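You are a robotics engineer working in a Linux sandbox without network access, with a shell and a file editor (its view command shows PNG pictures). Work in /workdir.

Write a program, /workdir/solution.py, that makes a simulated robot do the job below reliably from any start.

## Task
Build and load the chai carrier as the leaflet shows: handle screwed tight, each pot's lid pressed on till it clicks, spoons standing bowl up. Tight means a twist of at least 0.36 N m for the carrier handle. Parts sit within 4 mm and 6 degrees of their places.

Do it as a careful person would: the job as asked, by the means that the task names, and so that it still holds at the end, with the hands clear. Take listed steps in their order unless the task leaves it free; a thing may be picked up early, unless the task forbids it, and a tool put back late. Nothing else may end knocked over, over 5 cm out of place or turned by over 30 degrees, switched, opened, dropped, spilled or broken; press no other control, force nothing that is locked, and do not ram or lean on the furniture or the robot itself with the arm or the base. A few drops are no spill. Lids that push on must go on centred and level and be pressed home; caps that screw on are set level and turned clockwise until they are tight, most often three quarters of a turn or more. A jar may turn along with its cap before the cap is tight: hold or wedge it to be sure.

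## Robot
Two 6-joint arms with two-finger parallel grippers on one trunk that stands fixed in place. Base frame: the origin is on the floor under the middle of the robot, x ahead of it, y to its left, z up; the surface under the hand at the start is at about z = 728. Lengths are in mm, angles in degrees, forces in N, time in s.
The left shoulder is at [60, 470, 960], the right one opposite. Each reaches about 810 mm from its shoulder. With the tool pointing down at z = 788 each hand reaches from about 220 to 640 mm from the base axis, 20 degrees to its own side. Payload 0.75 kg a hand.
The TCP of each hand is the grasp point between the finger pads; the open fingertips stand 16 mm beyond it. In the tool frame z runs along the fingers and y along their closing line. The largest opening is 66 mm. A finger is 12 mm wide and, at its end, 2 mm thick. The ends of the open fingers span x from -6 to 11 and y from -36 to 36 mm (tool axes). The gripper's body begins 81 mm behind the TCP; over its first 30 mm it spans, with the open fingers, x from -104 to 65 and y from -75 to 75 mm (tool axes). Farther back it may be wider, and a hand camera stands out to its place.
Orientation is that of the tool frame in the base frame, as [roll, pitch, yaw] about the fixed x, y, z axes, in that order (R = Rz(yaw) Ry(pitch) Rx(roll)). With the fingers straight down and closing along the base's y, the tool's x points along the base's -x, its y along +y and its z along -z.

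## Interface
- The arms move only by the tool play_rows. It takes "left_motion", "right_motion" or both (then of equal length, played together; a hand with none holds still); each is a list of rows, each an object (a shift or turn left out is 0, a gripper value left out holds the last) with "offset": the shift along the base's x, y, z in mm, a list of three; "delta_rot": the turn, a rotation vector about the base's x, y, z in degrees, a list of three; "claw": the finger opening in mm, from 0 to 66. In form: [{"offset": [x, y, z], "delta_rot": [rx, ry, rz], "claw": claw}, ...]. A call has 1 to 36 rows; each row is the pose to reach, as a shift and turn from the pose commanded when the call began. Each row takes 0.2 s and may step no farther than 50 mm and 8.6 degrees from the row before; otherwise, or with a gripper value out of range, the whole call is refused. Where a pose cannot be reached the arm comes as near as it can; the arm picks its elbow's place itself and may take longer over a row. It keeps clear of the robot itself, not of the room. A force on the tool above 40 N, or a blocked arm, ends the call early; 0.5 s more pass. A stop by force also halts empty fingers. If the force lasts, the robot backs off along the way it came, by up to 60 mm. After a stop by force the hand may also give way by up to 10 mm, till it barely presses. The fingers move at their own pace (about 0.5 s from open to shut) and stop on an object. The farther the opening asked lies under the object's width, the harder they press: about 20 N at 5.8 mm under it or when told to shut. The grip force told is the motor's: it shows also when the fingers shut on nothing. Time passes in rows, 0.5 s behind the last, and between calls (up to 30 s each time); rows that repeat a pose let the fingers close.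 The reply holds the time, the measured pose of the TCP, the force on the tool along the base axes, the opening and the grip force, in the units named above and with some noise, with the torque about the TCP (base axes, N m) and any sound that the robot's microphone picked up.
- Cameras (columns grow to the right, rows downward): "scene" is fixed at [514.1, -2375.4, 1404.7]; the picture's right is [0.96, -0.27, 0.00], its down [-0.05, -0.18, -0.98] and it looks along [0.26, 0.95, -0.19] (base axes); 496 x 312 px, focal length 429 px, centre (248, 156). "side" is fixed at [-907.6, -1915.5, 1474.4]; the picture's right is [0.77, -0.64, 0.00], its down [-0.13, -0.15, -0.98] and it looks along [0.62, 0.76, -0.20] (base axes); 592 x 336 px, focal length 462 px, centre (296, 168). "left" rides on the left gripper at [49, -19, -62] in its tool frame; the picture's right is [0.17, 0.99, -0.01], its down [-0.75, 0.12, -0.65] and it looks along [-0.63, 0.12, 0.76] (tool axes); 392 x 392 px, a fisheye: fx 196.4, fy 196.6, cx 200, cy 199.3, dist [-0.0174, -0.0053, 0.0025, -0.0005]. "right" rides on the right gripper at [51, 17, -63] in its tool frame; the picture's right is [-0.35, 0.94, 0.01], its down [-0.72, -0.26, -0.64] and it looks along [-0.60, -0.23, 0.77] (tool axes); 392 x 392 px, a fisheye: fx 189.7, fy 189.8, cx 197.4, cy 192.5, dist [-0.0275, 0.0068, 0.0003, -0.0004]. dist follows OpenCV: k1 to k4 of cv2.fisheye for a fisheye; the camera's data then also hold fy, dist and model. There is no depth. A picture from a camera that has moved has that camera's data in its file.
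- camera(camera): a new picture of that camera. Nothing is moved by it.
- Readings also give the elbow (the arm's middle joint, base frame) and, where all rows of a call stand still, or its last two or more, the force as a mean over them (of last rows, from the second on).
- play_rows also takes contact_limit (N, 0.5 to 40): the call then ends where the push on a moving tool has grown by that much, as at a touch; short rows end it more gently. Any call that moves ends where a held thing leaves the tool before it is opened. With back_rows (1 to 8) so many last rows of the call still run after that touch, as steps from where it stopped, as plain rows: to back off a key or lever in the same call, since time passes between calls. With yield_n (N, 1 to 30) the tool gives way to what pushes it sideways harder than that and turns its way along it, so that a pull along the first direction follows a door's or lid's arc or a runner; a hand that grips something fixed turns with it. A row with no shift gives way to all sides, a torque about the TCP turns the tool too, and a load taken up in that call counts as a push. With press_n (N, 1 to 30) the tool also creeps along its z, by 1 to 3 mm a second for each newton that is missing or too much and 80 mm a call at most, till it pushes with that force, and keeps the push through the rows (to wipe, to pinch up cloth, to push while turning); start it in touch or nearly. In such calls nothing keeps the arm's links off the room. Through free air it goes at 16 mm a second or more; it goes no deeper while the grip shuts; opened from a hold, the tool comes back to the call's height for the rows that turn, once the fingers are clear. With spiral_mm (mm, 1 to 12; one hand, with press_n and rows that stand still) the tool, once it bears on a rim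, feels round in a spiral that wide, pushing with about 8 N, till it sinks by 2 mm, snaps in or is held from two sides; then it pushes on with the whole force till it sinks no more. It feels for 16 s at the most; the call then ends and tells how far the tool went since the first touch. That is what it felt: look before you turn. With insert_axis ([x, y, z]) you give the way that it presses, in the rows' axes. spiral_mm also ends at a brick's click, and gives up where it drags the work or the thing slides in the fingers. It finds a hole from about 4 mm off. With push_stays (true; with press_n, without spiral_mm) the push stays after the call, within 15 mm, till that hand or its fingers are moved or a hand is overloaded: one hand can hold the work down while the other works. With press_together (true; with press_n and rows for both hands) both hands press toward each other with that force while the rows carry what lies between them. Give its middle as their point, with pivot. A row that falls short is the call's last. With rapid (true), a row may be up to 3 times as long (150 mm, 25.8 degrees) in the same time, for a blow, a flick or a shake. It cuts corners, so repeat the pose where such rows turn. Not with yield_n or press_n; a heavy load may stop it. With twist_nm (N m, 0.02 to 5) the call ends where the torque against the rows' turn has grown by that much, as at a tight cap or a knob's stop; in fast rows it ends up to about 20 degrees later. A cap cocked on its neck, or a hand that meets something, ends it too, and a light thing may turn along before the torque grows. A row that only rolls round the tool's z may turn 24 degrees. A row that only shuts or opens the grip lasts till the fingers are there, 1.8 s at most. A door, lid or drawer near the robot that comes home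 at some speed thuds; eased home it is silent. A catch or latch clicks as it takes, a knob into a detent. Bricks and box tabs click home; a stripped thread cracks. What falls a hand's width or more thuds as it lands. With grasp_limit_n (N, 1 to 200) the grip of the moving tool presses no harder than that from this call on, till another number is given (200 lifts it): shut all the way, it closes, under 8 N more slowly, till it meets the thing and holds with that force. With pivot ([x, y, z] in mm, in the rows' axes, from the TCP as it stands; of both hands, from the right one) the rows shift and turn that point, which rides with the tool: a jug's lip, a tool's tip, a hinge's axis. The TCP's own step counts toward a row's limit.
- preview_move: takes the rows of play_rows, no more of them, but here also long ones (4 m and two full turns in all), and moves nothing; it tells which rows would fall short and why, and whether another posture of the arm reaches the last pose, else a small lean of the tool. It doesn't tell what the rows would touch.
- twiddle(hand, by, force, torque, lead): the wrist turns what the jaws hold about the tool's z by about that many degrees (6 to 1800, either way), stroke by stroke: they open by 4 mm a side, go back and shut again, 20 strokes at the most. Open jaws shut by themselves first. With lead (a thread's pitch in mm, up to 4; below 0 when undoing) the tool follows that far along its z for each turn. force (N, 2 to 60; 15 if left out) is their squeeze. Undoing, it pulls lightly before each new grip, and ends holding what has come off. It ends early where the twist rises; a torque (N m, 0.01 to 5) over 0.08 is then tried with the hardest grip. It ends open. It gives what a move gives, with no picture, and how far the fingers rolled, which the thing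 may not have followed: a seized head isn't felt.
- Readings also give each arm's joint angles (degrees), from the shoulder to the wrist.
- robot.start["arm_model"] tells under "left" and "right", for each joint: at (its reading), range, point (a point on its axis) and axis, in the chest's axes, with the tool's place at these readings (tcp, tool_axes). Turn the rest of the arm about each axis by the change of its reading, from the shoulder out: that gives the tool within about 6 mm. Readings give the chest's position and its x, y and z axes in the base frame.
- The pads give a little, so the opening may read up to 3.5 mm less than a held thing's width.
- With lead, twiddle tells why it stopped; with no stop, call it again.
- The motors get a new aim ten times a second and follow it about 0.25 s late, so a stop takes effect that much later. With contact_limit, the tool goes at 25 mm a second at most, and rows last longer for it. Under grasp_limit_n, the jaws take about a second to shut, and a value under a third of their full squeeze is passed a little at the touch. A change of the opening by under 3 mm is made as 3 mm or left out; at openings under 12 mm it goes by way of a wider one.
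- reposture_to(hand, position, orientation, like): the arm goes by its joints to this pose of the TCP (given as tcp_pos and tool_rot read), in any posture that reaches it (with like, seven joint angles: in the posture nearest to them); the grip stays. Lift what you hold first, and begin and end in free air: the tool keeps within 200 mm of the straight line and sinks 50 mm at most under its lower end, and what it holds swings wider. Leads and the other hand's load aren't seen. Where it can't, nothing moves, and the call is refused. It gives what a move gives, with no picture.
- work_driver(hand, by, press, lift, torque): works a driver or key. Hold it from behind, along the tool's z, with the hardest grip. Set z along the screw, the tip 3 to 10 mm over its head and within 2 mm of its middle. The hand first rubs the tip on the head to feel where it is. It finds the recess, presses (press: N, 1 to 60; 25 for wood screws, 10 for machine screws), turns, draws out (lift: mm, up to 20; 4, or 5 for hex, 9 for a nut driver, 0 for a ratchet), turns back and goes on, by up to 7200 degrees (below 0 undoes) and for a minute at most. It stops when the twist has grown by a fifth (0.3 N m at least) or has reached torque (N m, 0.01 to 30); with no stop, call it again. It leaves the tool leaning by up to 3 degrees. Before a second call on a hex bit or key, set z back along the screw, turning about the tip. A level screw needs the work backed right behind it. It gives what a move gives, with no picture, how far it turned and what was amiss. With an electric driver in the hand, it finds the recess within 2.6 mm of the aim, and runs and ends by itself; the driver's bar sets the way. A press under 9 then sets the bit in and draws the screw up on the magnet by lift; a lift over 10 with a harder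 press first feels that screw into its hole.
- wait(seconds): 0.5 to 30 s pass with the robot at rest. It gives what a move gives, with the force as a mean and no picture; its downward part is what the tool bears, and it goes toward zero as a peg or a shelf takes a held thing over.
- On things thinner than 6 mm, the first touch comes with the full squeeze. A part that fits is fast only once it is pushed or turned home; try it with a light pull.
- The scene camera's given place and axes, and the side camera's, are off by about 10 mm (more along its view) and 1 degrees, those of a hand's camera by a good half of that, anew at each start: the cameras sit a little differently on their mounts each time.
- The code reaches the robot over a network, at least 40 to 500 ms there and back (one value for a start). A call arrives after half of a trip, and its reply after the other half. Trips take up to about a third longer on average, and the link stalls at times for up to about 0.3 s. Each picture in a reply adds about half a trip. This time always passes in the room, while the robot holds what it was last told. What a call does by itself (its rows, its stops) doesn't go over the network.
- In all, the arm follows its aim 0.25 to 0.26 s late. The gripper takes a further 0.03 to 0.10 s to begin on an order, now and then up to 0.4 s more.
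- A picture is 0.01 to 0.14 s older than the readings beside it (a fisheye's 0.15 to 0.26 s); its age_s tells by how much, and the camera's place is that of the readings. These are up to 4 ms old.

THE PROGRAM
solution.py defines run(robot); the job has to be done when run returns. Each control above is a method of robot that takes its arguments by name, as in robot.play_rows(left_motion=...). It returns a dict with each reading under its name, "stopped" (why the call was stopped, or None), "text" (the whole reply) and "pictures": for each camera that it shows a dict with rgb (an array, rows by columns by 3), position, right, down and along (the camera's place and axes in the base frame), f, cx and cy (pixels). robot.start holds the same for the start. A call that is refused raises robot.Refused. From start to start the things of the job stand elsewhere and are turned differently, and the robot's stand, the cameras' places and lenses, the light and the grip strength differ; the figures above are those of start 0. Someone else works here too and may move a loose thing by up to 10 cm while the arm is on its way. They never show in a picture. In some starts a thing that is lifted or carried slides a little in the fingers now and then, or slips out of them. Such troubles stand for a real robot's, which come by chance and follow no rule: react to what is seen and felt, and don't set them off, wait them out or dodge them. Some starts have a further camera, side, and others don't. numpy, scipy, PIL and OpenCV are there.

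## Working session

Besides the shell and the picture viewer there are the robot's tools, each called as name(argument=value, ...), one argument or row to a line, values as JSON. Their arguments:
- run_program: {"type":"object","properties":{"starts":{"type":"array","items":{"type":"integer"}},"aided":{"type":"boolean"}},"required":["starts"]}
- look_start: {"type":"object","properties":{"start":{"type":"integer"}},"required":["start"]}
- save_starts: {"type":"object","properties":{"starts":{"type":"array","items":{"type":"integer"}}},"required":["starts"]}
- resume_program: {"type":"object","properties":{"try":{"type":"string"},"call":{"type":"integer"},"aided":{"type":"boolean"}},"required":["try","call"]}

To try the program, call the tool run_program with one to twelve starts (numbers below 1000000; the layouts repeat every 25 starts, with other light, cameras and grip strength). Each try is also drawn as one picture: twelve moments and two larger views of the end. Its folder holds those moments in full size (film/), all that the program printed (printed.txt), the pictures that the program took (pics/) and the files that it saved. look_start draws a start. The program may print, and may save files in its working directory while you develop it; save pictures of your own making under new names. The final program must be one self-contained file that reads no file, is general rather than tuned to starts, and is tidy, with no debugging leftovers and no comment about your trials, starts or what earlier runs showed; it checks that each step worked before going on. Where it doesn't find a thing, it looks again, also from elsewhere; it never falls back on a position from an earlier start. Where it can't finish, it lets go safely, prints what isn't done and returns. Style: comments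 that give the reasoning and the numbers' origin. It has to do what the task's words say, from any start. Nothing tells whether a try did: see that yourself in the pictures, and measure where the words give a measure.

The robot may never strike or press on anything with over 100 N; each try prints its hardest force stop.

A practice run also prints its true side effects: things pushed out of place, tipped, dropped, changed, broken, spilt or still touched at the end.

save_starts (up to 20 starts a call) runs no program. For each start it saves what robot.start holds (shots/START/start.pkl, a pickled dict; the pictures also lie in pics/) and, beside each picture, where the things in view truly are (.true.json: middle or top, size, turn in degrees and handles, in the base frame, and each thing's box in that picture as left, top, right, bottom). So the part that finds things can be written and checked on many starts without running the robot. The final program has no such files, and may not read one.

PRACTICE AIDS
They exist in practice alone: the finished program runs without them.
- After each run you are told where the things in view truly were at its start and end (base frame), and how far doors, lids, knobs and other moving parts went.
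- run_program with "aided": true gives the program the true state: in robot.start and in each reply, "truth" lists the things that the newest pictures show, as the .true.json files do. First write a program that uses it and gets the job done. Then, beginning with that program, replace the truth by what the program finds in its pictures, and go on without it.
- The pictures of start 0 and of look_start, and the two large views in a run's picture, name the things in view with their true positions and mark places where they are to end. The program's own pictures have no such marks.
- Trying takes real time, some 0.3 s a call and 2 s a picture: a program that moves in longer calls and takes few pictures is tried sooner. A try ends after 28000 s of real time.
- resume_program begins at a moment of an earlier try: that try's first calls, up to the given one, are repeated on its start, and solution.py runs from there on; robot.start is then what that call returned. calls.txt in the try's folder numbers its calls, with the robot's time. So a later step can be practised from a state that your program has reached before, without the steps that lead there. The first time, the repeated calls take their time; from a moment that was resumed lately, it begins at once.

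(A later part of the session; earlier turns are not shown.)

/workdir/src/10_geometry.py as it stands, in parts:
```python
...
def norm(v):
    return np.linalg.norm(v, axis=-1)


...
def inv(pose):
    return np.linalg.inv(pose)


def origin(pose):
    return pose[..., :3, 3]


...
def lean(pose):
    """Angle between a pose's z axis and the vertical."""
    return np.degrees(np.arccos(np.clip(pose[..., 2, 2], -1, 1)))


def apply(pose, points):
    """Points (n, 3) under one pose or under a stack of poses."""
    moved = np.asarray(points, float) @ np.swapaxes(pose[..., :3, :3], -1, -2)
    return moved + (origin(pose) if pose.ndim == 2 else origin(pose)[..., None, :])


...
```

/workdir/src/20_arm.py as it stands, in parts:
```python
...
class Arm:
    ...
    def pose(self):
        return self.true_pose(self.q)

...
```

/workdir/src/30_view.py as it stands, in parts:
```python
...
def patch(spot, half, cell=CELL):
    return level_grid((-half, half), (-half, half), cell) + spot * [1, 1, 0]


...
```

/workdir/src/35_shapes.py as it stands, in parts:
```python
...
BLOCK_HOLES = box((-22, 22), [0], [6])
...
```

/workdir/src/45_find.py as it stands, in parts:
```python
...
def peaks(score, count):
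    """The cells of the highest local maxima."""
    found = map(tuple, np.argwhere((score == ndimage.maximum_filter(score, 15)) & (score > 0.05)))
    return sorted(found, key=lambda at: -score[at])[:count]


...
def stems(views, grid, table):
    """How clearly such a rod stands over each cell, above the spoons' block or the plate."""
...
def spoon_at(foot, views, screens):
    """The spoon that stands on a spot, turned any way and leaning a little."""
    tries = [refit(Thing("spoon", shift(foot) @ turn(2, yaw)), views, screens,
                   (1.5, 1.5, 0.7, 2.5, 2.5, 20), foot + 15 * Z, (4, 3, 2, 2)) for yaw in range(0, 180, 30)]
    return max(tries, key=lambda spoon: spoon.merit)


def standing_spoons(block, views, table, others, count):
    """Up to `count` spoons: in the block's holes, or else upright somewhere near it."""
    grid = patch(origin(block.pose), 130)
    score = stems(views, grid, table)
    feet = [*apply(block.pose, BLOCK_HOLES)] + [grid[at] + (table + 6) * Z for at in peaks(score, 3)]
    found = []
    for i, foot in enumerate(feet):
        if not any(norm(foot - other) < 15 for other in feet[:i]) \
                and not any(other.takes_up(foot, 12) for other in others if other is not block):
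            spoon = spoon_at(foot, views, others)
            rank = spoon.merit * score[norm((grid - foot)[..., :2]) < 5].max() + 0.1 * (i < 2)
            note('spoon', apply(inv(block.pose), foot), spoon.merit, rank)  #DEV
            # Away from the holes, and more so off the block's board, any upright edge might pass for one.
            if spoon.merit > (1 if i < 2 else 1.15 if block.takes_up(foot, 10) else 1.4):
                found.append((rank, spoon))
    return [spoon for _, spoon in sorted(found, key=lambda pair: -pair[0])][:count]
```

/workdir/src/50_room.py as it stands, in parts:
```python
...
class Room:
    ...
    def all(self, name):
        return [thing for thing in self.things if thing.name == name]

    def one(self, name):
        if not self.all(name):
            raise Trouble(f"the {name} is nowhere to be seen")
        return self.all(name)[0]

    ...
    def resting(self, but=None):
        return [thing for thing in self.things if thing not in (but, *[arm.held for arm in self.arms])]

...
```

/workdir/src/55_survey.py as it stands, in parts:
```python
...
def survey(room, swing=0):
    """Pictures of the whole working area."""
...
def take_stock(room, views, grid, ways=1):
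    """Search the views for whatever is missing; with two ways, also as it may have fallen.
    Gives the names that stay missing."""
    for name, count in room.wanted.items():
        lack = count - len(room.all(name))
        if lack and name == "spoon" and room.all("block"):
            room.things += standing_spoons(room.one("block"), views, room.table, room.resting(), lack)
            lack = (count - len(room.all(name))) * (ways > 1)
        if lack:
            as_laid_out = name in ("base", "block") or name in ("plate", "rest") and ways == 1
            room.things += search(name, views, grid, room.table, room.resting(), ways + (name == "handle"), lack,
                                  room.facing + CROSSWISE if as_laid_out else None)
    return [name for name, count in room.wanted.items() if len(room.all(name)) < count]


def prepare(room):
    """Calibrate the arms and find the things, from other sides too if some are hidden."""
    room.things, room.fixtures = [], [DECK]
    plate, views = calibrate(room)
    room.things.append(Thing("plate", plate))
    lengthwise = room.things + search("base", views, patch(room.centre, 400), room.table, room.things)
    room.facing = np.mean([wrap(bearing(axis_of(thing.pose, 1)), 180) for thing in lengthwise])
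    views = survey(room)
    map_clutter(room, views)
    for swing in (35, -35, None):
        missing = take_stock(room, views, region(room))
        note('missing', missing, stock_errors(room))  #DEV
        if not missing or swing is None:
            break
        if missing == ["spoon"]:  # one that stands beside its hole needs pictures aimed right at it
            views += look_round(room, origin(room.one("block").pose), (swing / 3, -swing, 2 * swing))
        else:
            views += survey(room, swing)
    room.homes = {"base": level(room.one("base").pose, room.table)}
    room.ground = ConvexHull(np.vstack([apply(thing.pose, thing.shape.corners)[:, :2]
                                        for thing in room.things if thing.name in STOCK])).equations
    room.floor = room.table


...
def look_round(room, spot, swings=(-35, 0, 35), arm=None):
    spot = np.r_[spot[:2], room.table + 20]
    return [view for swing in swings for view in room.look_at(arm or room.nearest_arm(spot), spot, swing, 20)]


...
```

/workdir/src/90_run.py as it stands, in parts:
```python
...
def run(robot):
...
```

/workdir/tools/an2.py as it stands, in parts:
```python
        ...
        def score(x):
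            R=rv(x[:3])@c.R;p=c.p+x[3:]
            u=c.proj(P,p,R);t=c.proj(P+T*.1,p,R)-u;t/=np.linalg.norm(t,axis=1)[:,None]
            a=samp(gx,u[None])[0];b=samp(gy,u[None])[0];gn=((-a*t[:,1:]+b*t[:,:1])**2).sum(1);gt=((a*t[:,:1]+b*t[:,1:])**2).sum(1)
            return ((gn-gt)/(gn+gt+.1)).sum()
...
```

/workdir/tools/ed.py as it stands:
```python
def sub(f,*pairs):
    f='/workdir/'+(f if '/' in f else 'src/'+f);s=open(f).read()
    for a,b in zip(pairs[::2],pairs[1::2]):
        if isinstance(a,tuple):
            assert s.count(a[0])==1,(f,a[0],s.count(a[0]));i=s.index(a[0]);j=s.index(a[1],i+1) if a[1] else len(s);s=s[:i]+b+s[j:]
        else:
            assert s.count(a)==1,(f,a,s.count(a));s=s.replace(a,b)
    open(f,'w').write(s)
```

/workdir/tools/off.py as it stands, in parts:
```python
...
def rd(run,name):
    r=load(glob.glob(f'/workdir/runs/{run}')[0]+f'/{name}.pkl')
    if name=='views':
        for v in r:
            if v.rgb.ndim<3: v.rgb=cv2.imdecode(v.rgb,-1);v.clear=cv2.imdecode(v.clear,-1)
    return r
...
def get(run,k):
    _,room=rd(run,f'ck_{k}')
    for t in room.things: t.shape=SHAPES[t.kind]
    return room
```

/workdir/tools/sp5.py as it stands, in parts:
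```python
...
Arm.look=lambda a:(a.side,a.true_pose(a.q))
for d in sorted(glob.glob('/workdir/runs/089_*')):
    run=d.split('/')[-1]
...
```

```bash
cd /workdir && sed -n 45,130p src/30_view.py; cd tools; cat > k6.py <<'E'
from off import *
from multiprocessing import Pool
def job(run):
    room=get(run,0);V=rd(run,'views');out=[]
    block=room.one('block');others=[t for t in room.things if t.kind!='spoon']
    first=[v for v in V if 47<v.call<=85]
    sets=[first]+([[v for v in V if 47<v.call<=93]] if run[:3]=='093' and V[-1].call>88 else [])
    for views in sets:
        grid=patch(origin(block.pose),130);score=stems(views,grid,room.table)
        local=apply(inv(block.pose),grid.reshape(-1,3)).reshape(grid.shape)
        board=(np.abs(local[...,1])<32)&(np.abs(local[...,0]+30)<72)
        feet=[*apply(block.pose,BLOCK_HOLES)]+[grid[at]+(room.table+6)*Z for at in peaks(score*board,5)]
        s=f'{run} L{int(run.split("start")[1])%25} n={len(views)}: '
        for i,foot in enumerate(feet):
            if any(norm(foot-o)<15 for o in feet[:min(i,2)]): continue
            sp=spoon_at(foot,views,others);sc=score[norm((grid-foot)[...,:2])<5].max()
            l=apply(inv(block.pose),foot);s+=f'({l[0]:.0f},{l[1]:.0f}) {sp.merit:.2f} {sc:.2f} | '
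        out.append(s)
    return '\n'.join(out)
runs=[d.split('/')[-1] for d in sorted(glob.glob('/workdir/runs/093_*'))]+['092_start250009','078_start1009','083_start6509']+[d.split('/')[-1] for d in sorted(glob.glob('/workdir/runs/089_*'))]
with Pool(4) as p:
    for r in p.imap(job,runs): print(r)
E
nproc; time python3 k6.py
```

```text
class View:
    """A picture of a hand camera with the place that it was taken from."""

    def __init__(self, arm, picture):
        self.arm, self.rgb, self.opening = arm, np.asarray(picture["rgb"]), arm.width
        self.focal = np.array([picture["f"], picture["fy"]])
        self.centre = np.array([picture["cx"], picture["cy"]]) + CENTRE_SHIFT
        self.bend = np.r_[np.asarray(picture["dist"])[::-1], 1.0]
        self.q = backward(arm.nominal, told_pose(picture) @ inv(arm.told_mount))[0]
        self.place()

    def place(self):
        """Work out the camera's pose, and which pixels show the room and not the hand."""
        self.tool = self.arm.true_pose(self.q)
        self.pose = self.tool @ self.arm.mount
        grid = np.stack(np.meshgrid(*map(np.arange, self.rgb.shape[1::-1])), -1)
        radius = norm(grid - self.centre)
        if self.arm.lens_radius is None:  # beyond the lens's circle the picture is black
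            lit = blur(self.rgb.max(2), 1.5) > 30
            self.arm.lens_radius = np.percentile(radius[lit], 99.8) - 5
        ahead = self.rays(grid) @ axis_of(self.tool) > -0.08  # the gripper's body is behind
        self.clear = np.uint8((radius < self.arm.lens_radius) & ahead)
        for piece in finger_pieces(self.opening, FINGER_SEEN):
            self.clear &= 1 - self.cover(apply(self.tool, piece))

    @property
    def eye(self):
        return origin(self.pose)

    def tone(self):
        """The picture on a scale on which contrast depends little on the light."""
        return np.log(blur(self.rgb, 0.6) + 60)

    def project(self, points):
        p = (points - self.eye) @ self.pose[:3, :3]
        off = norm(p[..., :2]) + 1e-9
        angle = np.arctan2(off, p[..., 2])
        bent = angle * np.polyval(self.bend, np.minimum(angle**2, 2.4))
        return p[..., :2] * (bent / off)[..., None] * self.focal + self.centre

    def rays(self, pixels):
        flat = (pixels - self.centre) / self.focal
        angle = bent = norm(flat) + 1e-9
        for _ in range(4):
            angle = bent / np.polyval(self.bend, np.minimum(angle**2, 2.4))
        local = np.concatenate([flat * (np.sin(angle) / bent)[..., None], np.cos(angle)[..., None]], -1)
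        return local @ self.pose[:3, :3].T

    def cover(self, corners, margin=2):
        """Mask of the pixels that a convex body with these corners hides."""
        a, b = np.triu_indices(len(corners), 1)  # straight edges bulge in a fisheye
        pixels = self.project(np.vstack([corners, (corners[a] + corners[b]) / 2]))
        mask = np.zeros(self.rgb.shape[:2], np.uint8)
        hull = cv2.convexHull(np.int32(pixels.round()))
        cv2.fillConvexPoly(mask, hull, 1)
        return cv2.polylines(mask, [hull], True, 1, 2 * margin) if margin else mask

    def sees(self, points):
        return (sample(self.clear, self.project(points)) > 0) & past_deck(self.eye, points)

    def across(self, points, tangents):
        """Pixels of outline points, and the unit vectors across the outline there."""
        pixels = self.project(points)
        along = unit(self.project(points + 0.1 * tangents) - pixels)
        return pixels, along[..., ::-1] * [-1, 1]

    def find_edges(self, outline, reach):
        """For each outline point the likeliest edge within `reach` steps across it: its
        place, the direction across (per step), a weight from 0 to 1, and whether the point
        is in view. A step is a pixel, but 0.75 mm at least: no model here is finer."""
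        pixels, normal = self.across(outline[:, :3], outline[:, 3:6])
        zoom = np.maximum(1, 0.75 * self.focal[0] / norm(outline[:, :3] - self.eye))[:, None]
        normal = normal * zoom
        steps = np.arange(-reach - 2.5, reach + 2.6, 0.5)
        spots = pixels[:, None] + normal[:, None] * steps[:, None]
        tone, along = self.tone, normal[:, None, ::-1] * [1, -1]
        profile = sum(sample(tone, spots + k * along) for k in (-1, 0, 1)) / 3
        change = norm(profile[:, 5:-3] - profile[:, 3:-5])
        grey = profile.mean(2)
        ridge = grey[:, 4:-4] - np.maximum(grey[:, :-8], grey[:, 8:]) * 0.6 \
            - np.minimum(grey[:, :-8], grey[:, 8:]) * 0.4
        strength = np.where(outline[:, 6:7] == RIDGE, ridge, change)
        steps = steps[4:-4]
        before, here, after = strength[:, :-2], strength[:, 1:-1], strength[:, 2:]
        free = sample(self.clear, spots)[:, 5:-5] > 0
2
093_start1009 L9 n=18: (-22,0) 1.46 0.79 | (22,0) 1.04 0.46 | (19,-23) 0.96 0.72 | (-49,-30) 0.74 0.63 | (15,21) 0.80 0.57 | 
093_start380034 L9 n=18: (-22,0) 0.94 0.59 | (22,-0) 0.89 0.49 | (-13,-21) 0.80 0.69 | (25,-15) 0.69 0.62 | (-50,-10) 0.69 0.57 | (-47,16) 0.52 0.53 | 
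093_start380034 L9 n=21: (-22,0) 1.42 0.78 | (22,-0) 0.77 0.38 | (11,24) 1.39 0.75 | (19,-19) 0.54 0.43 | (-53,30) 0.45 0.39 | (-43,-22) 0.47 0.37 | 
093_start460009 L9 n=18: (-22,-0) 1.37 0.62 | (22,0) 0.62 0.39 | (15,-21) 0.79 0.61 | (-19,-21) 0.97 0.59 | (9,24) 1.26 0.58 | (-40,11) 0.79 0.56 | 
093_start460009 L9 n=21: (-22,-0) 1.43 0.76 | (22,0) 0.61 0.33 | (9,24) 1.28 0.68 | (15,-21) 0.47 0.44 | (-59,30) 0.39 0.41 | (-102,-6) 0.40 0.35 | 
093_start460034 L9 n=18: (-22,0) 1.53 0.67 | (22,0) 1.03 0.56 | (19,-21) 0.87 0.71 | (7,26) 1.30 0.58 | (-52,4) 0.99 0.56 | (-21,27) 0.89 0.49 | 
093_start460059 L9 n=18: (-22,0) 1.61 0.80 | (22,0) 0.87 0.55 | (17,-21) 0.92 0.78 | (-17,-23) 1.25 0.77 | (11,20) 0.71 0.61 | 
093_start6509 L9 n=18: (-22,-0) 1.73 0.73 | (22,0) 0.91 0.48 | (7,24) 1.37 0.66 | (-42,2) 1.03 0.65 | (-13,-20) 0.80 0.64 | (17,-15) 0.86 0.57 | 
093_start6509 L9 n=21: (-22,-0) 1.67 0.86 | (22,0) 0.67 0.41 | (9,24) 1.69 0.70 | (-56,-10) 0.77 0.48 | (32,-11) 0.60 0.44 | (-89,31) 0.63 0.48 | 
092_start250009 L9 n=18: (-22,-0) 1.61 0.81 | (22,-0) 0.91 0.52 | (11,-22) 1.05 0.79 | (11,24) 1.46 0.76 | (-48,2) 0.91 0.59 | (-97,27) 0.77 0.46 | 
078_start1009 L9 n=18: (-22,0) 1.48 0.80 | (22,0) 0.92 0.47 | (-1,-22) 0.73 0.75 | (19,-25) 1.05 0.74 | (-35,-29) 1.01 0.63 | (7,20) 0.85 0.59 | 
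083_start6509 L9 n=18: (-22,0) 1.47 0.66 | (22,0) 0.71 0.38 | (-44,2) 0.97 0.57 | (-64,-8) 0.83 0.56 | (7,24) 1.24 0.54 | (35,-17) 0.68 0.43 | 
089_start130023 L23 n=18: (-22,-0) 1.63 0.77 | (22,0) 1.40 0.63 | (-1,-30) 0.87 0.52 | (-44,-14) 0.81 0.47 | (-77,12) 0.68 0.46 | 
089_start140049 L24 n=18: (-22,0) 1.44 0.59 | (22,0) 1.32 0.62 | (-40,4) 0.79 0.61 | (-15,-32) 1.06 0.61 | (-43,-20) 0.63 0.58 | 
089_start150075 L0 n=18: (-22,0) 1.58 0.78 | (22,0) 1.56 0.78 | (31,-32) 0.85 0.61 | (3,-30) 0.86 0.60 | (-74,-30) 0.60 0.47 | 
089_start160101 L1 n=18: (-22,0) 1.31 0.71 | (22,0) 1.71 0.81 | (42,-4) 1.00 0.71 | (39,-22) 0.72 0.54 | (-50,-9) 1.05 0.54 | 
089_start170127 L2 n=18: (-22,-0) 1.56 0.73 | (22,0) 1.33 0.78 | (-38,-1) 0.89 0.67 | (-59,-5) 0.78 0.62 | (-28,-29) 0.72 0.59 | 
089_start180153 L3 n=18: (-22,0) 0.63 0.59 | (22,0) 1.11 0.63 | (-37,-17) 0.77 0.75 | (0,-32) 0.71 0.57 | (9,28) 0.76 0.50 | 
089_start190179 L4 n=18: (-22,-0) 1.19 0.72 | (22,0) 1.43 0.56 | (-1,-29) 0.77 0.61 | (17,22) 0.48 0.55 | (-97,23) 0.43 0.51 | 
089_start200205 L5 n=18: (-22,0) 1.38 0.74 | (22,0) 1.75 0.86 | (-90,-3) 0.71 0.75 | (-43,-20) 0.84 0.51 | (41,-20) 0.82 0.58 | 
089_start210231 L6 n=18: (-22,0) 1.76 0.87 | (22,0) 1.67 0.83 | (-22,-31) 0.92 0.61 | (-99,-3) 0.62 0.57 | (22,-31) 0.92 0.58 | 
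089_start220257 L7 n=18: (-22,0) 1.30 0.61 | (22,0) 1.31 0.59 | (30,16) 0.69 0.62 | (-39,-5) 0.99 0.62 | (7,-23) 0.75 0.60 | (33,-23) 0.80 0.57 | 
089_start230283 L8 n=18: (-22,0) 1.60 0.89 | (22,0) 1.45 0.73 | (-52,9) 0.83 0.65 | (-10,-26) 0.58 0.42 | (24,26) 0.65 0.40 | 
089_start240315 L15 n=18: (-22,0) 1.55 0.89 | (22,0) 1.59 0.85 | (-9,-29) 0.67 0.51 | (-83,15) 0.59 0.50 | (-68,10) 0.68 0.48 | 
real	0m31.199s
user	0m57.888s
sys	0m1.192s
```

```bash
cd /workdir/tools && grep -n "def patch" -B8 -A4 ../src/*.py | cut -c1-170; cat > e.py <<'E'
from ed import *
sub('55_survey.py',
('''        if missing == ["spoon"]:''','''    room.homes = {'''),'''        views += survey(room, swing)
''',
'''            room.things += standing_spoons(room.one("block"), views, room.table, room.resting(), lack)
''','''            block = room.one("block")  # from afar, the lines of other things cross like a thin stem
            aimed_views = look_round(room, origin(block.pose), (-50, 0, 50))
            room.things += standing_spoons(block, views + aimed_views, room.table, room.resting(), lack)
''')
sub('45_find.py',
('def standing_spoons','    found = []\n    for i, foot'),
'''def standing_spoons(block, views, table, others, count):
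    """Up to `count` spoons: in the block's holes, or else upright on its foot board or near it."""
    grid = patch(origin(block.pose), 130)
    score = stems(views, grid, table)
    on_board = np.all(np.abs((grid - block.middle) @ block.pose[:3, :2]) < (72, 32), -1)
    feet = [*apply(block.pose, BLOCK_HOLES)]
    feet += [grid[at] + (table + 6) * Z for at in peaks(score * on_board, 3) + peaks(score, 2)]
''')
E
python3 e.py; cd ..; sed -n '/def standing_spoons/,$p' src/45_find.py; cd tools; cat > k7.py <<'E'
from off import *
for run in ('093_start380034','093_start460009','093_start6509'):
    room=get(run,0);V=rd(run,'views');b=room.one('block');print(b.shape.middle,lean(b.pose))
    print([t.middle for t in standing_spoons(b,[v for v in V if 47<v.call<=93],room.table,[t for t in room.things if t.kind!='spoon'],2)])
E
python3 k7.py; cd ..; ./build.sh exp/full.py; cat exp/full.py
```

```text
../src/30_view.py-209-CELL = 2.0  # the step of the level grids on which things are searched for
../src/30_view.py-210-
../src/30_view.py-211-
../src/30_view.py-212-def level_grid(x_range, y_range, cell=CELL):
../src/30_view.py-213-    xs, ys = np.meshgrid(np.arange(*x_range, cell), np.arange(*y_range, cell), indexing="ij")
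../src/30_view.py-214-    return np.dstack([xs, ys, 0 * xs]).astype(float)
../src/30_view.py-215-
../src/30_view.py-216-
../src/30_view.py:217:def patch(spot, half, cell=CELL):
../src/30_view.py-218-    return level_grid((-half, half), (-half, half), cell) + spot * [1, 1, 0]
../src/30_view.py-219-
../src/30_view.py-220-
../src/30_view.py-221-def edge_field(tone, clear, sigma=1.0, floor=0.03):
def standing_spoons(block, views, table, others, count):
    """Up to `count` spoons: in the block's holes, or else upright on its foot board or near it."""
    grid = patch(origin(block.pose), 130)
    score = stems(views, grid, table)
    on_board = np.all(np.abs((grid - block.middle) @ block.pose[:3, :2]) < (72, 32), -1)
    feet = [*apply(block.pose, BLOCK_HOLES)]
    feet += [grid[at] + (table + 6) * Z for at in peaks(score * on_board, 3) + peaks(score, 2)]
    found = []
    for i, foot in enumerate(feet):
        if not any(norm(foot - other) < 15 for other in feet[:i]) \
                and not any(other.takes_up(foot, 12) for other in others if other is not block):
            spoon = spoon_at(foot, views, others)
            rank = spoon.merit * score[norm((grid - foot)[..., :2]) < 5].max() + 0.1 * (i < 2)
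            note('spoon', apply(inv(block.pose), foot), spoon.merit, rank)  #DEV
            # Away from the holes, and more so off the block's board, any upright edge might pass for one.
            if spoon.merit > (1 if i < 2 else 1.15 if block.takes_up(foot, 10) else 1.4):
                found.append((rank, spoon))
    return [spoon for _, spoon in sorted(found, key=lambda pair: -pair[0])][:count]


[-30.   0.  18.] 0.027570205045742875
[0/0] spoon [-22.   0.   6.] 1.42 1.2
[0/0] spoon [22. -0.  6.] 0.77 0.39
[0/0] spoon [11.09 24.43  6.31] 1.39 1.04
[0/0] spoon [ 18.74 -19.31   6.29] 0.54 0.24
[0/0] spoon [-82.34 -99.16   6.27] 0.67 0.58
[0/0] spoon [-111.27 -128.26    6.26] 0.66 0.53
[array([ 296.76, -286.79,  781.4 ]), array([ 322.17, -319.33,  781.63])]
[-30.   0.  18.] 0.004828633683211545
[0/0] spoon [-22.  -0.   6.] 1.43 1.19
[0/0] spoon [22.  0.  6.] 0.61 0.31
[0/0] spoon [ 9.15 24.34  6.68] 1.28 0.87
[0/0] spoon [ 14.76 -21.5    6.68] 0.47 0.21
[array([ 296.82, -285.87,  788.96]), array([ 322.6 , -318.24,  789.15])]
[-30.   0.  18.] 0.01126291374540475
[0/0] spoon [-22.  -0.   6.] 1.67 1.54
[0/0] spoon [22.  0.  6.] 0.67 0.38
[0/0] spoon [ 9.12 24.35  6.85] 1.69 1.18
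[0/0] spoon [-55.67 -10.04   6.86] 0.77 0.37
[0/0] spoon [ 100.61 -124.41    6.84] 0.57 0.43
[array([ 302.59, -486.14,  797.12]), array([ 327.89, -518.45,  797.89])]
```

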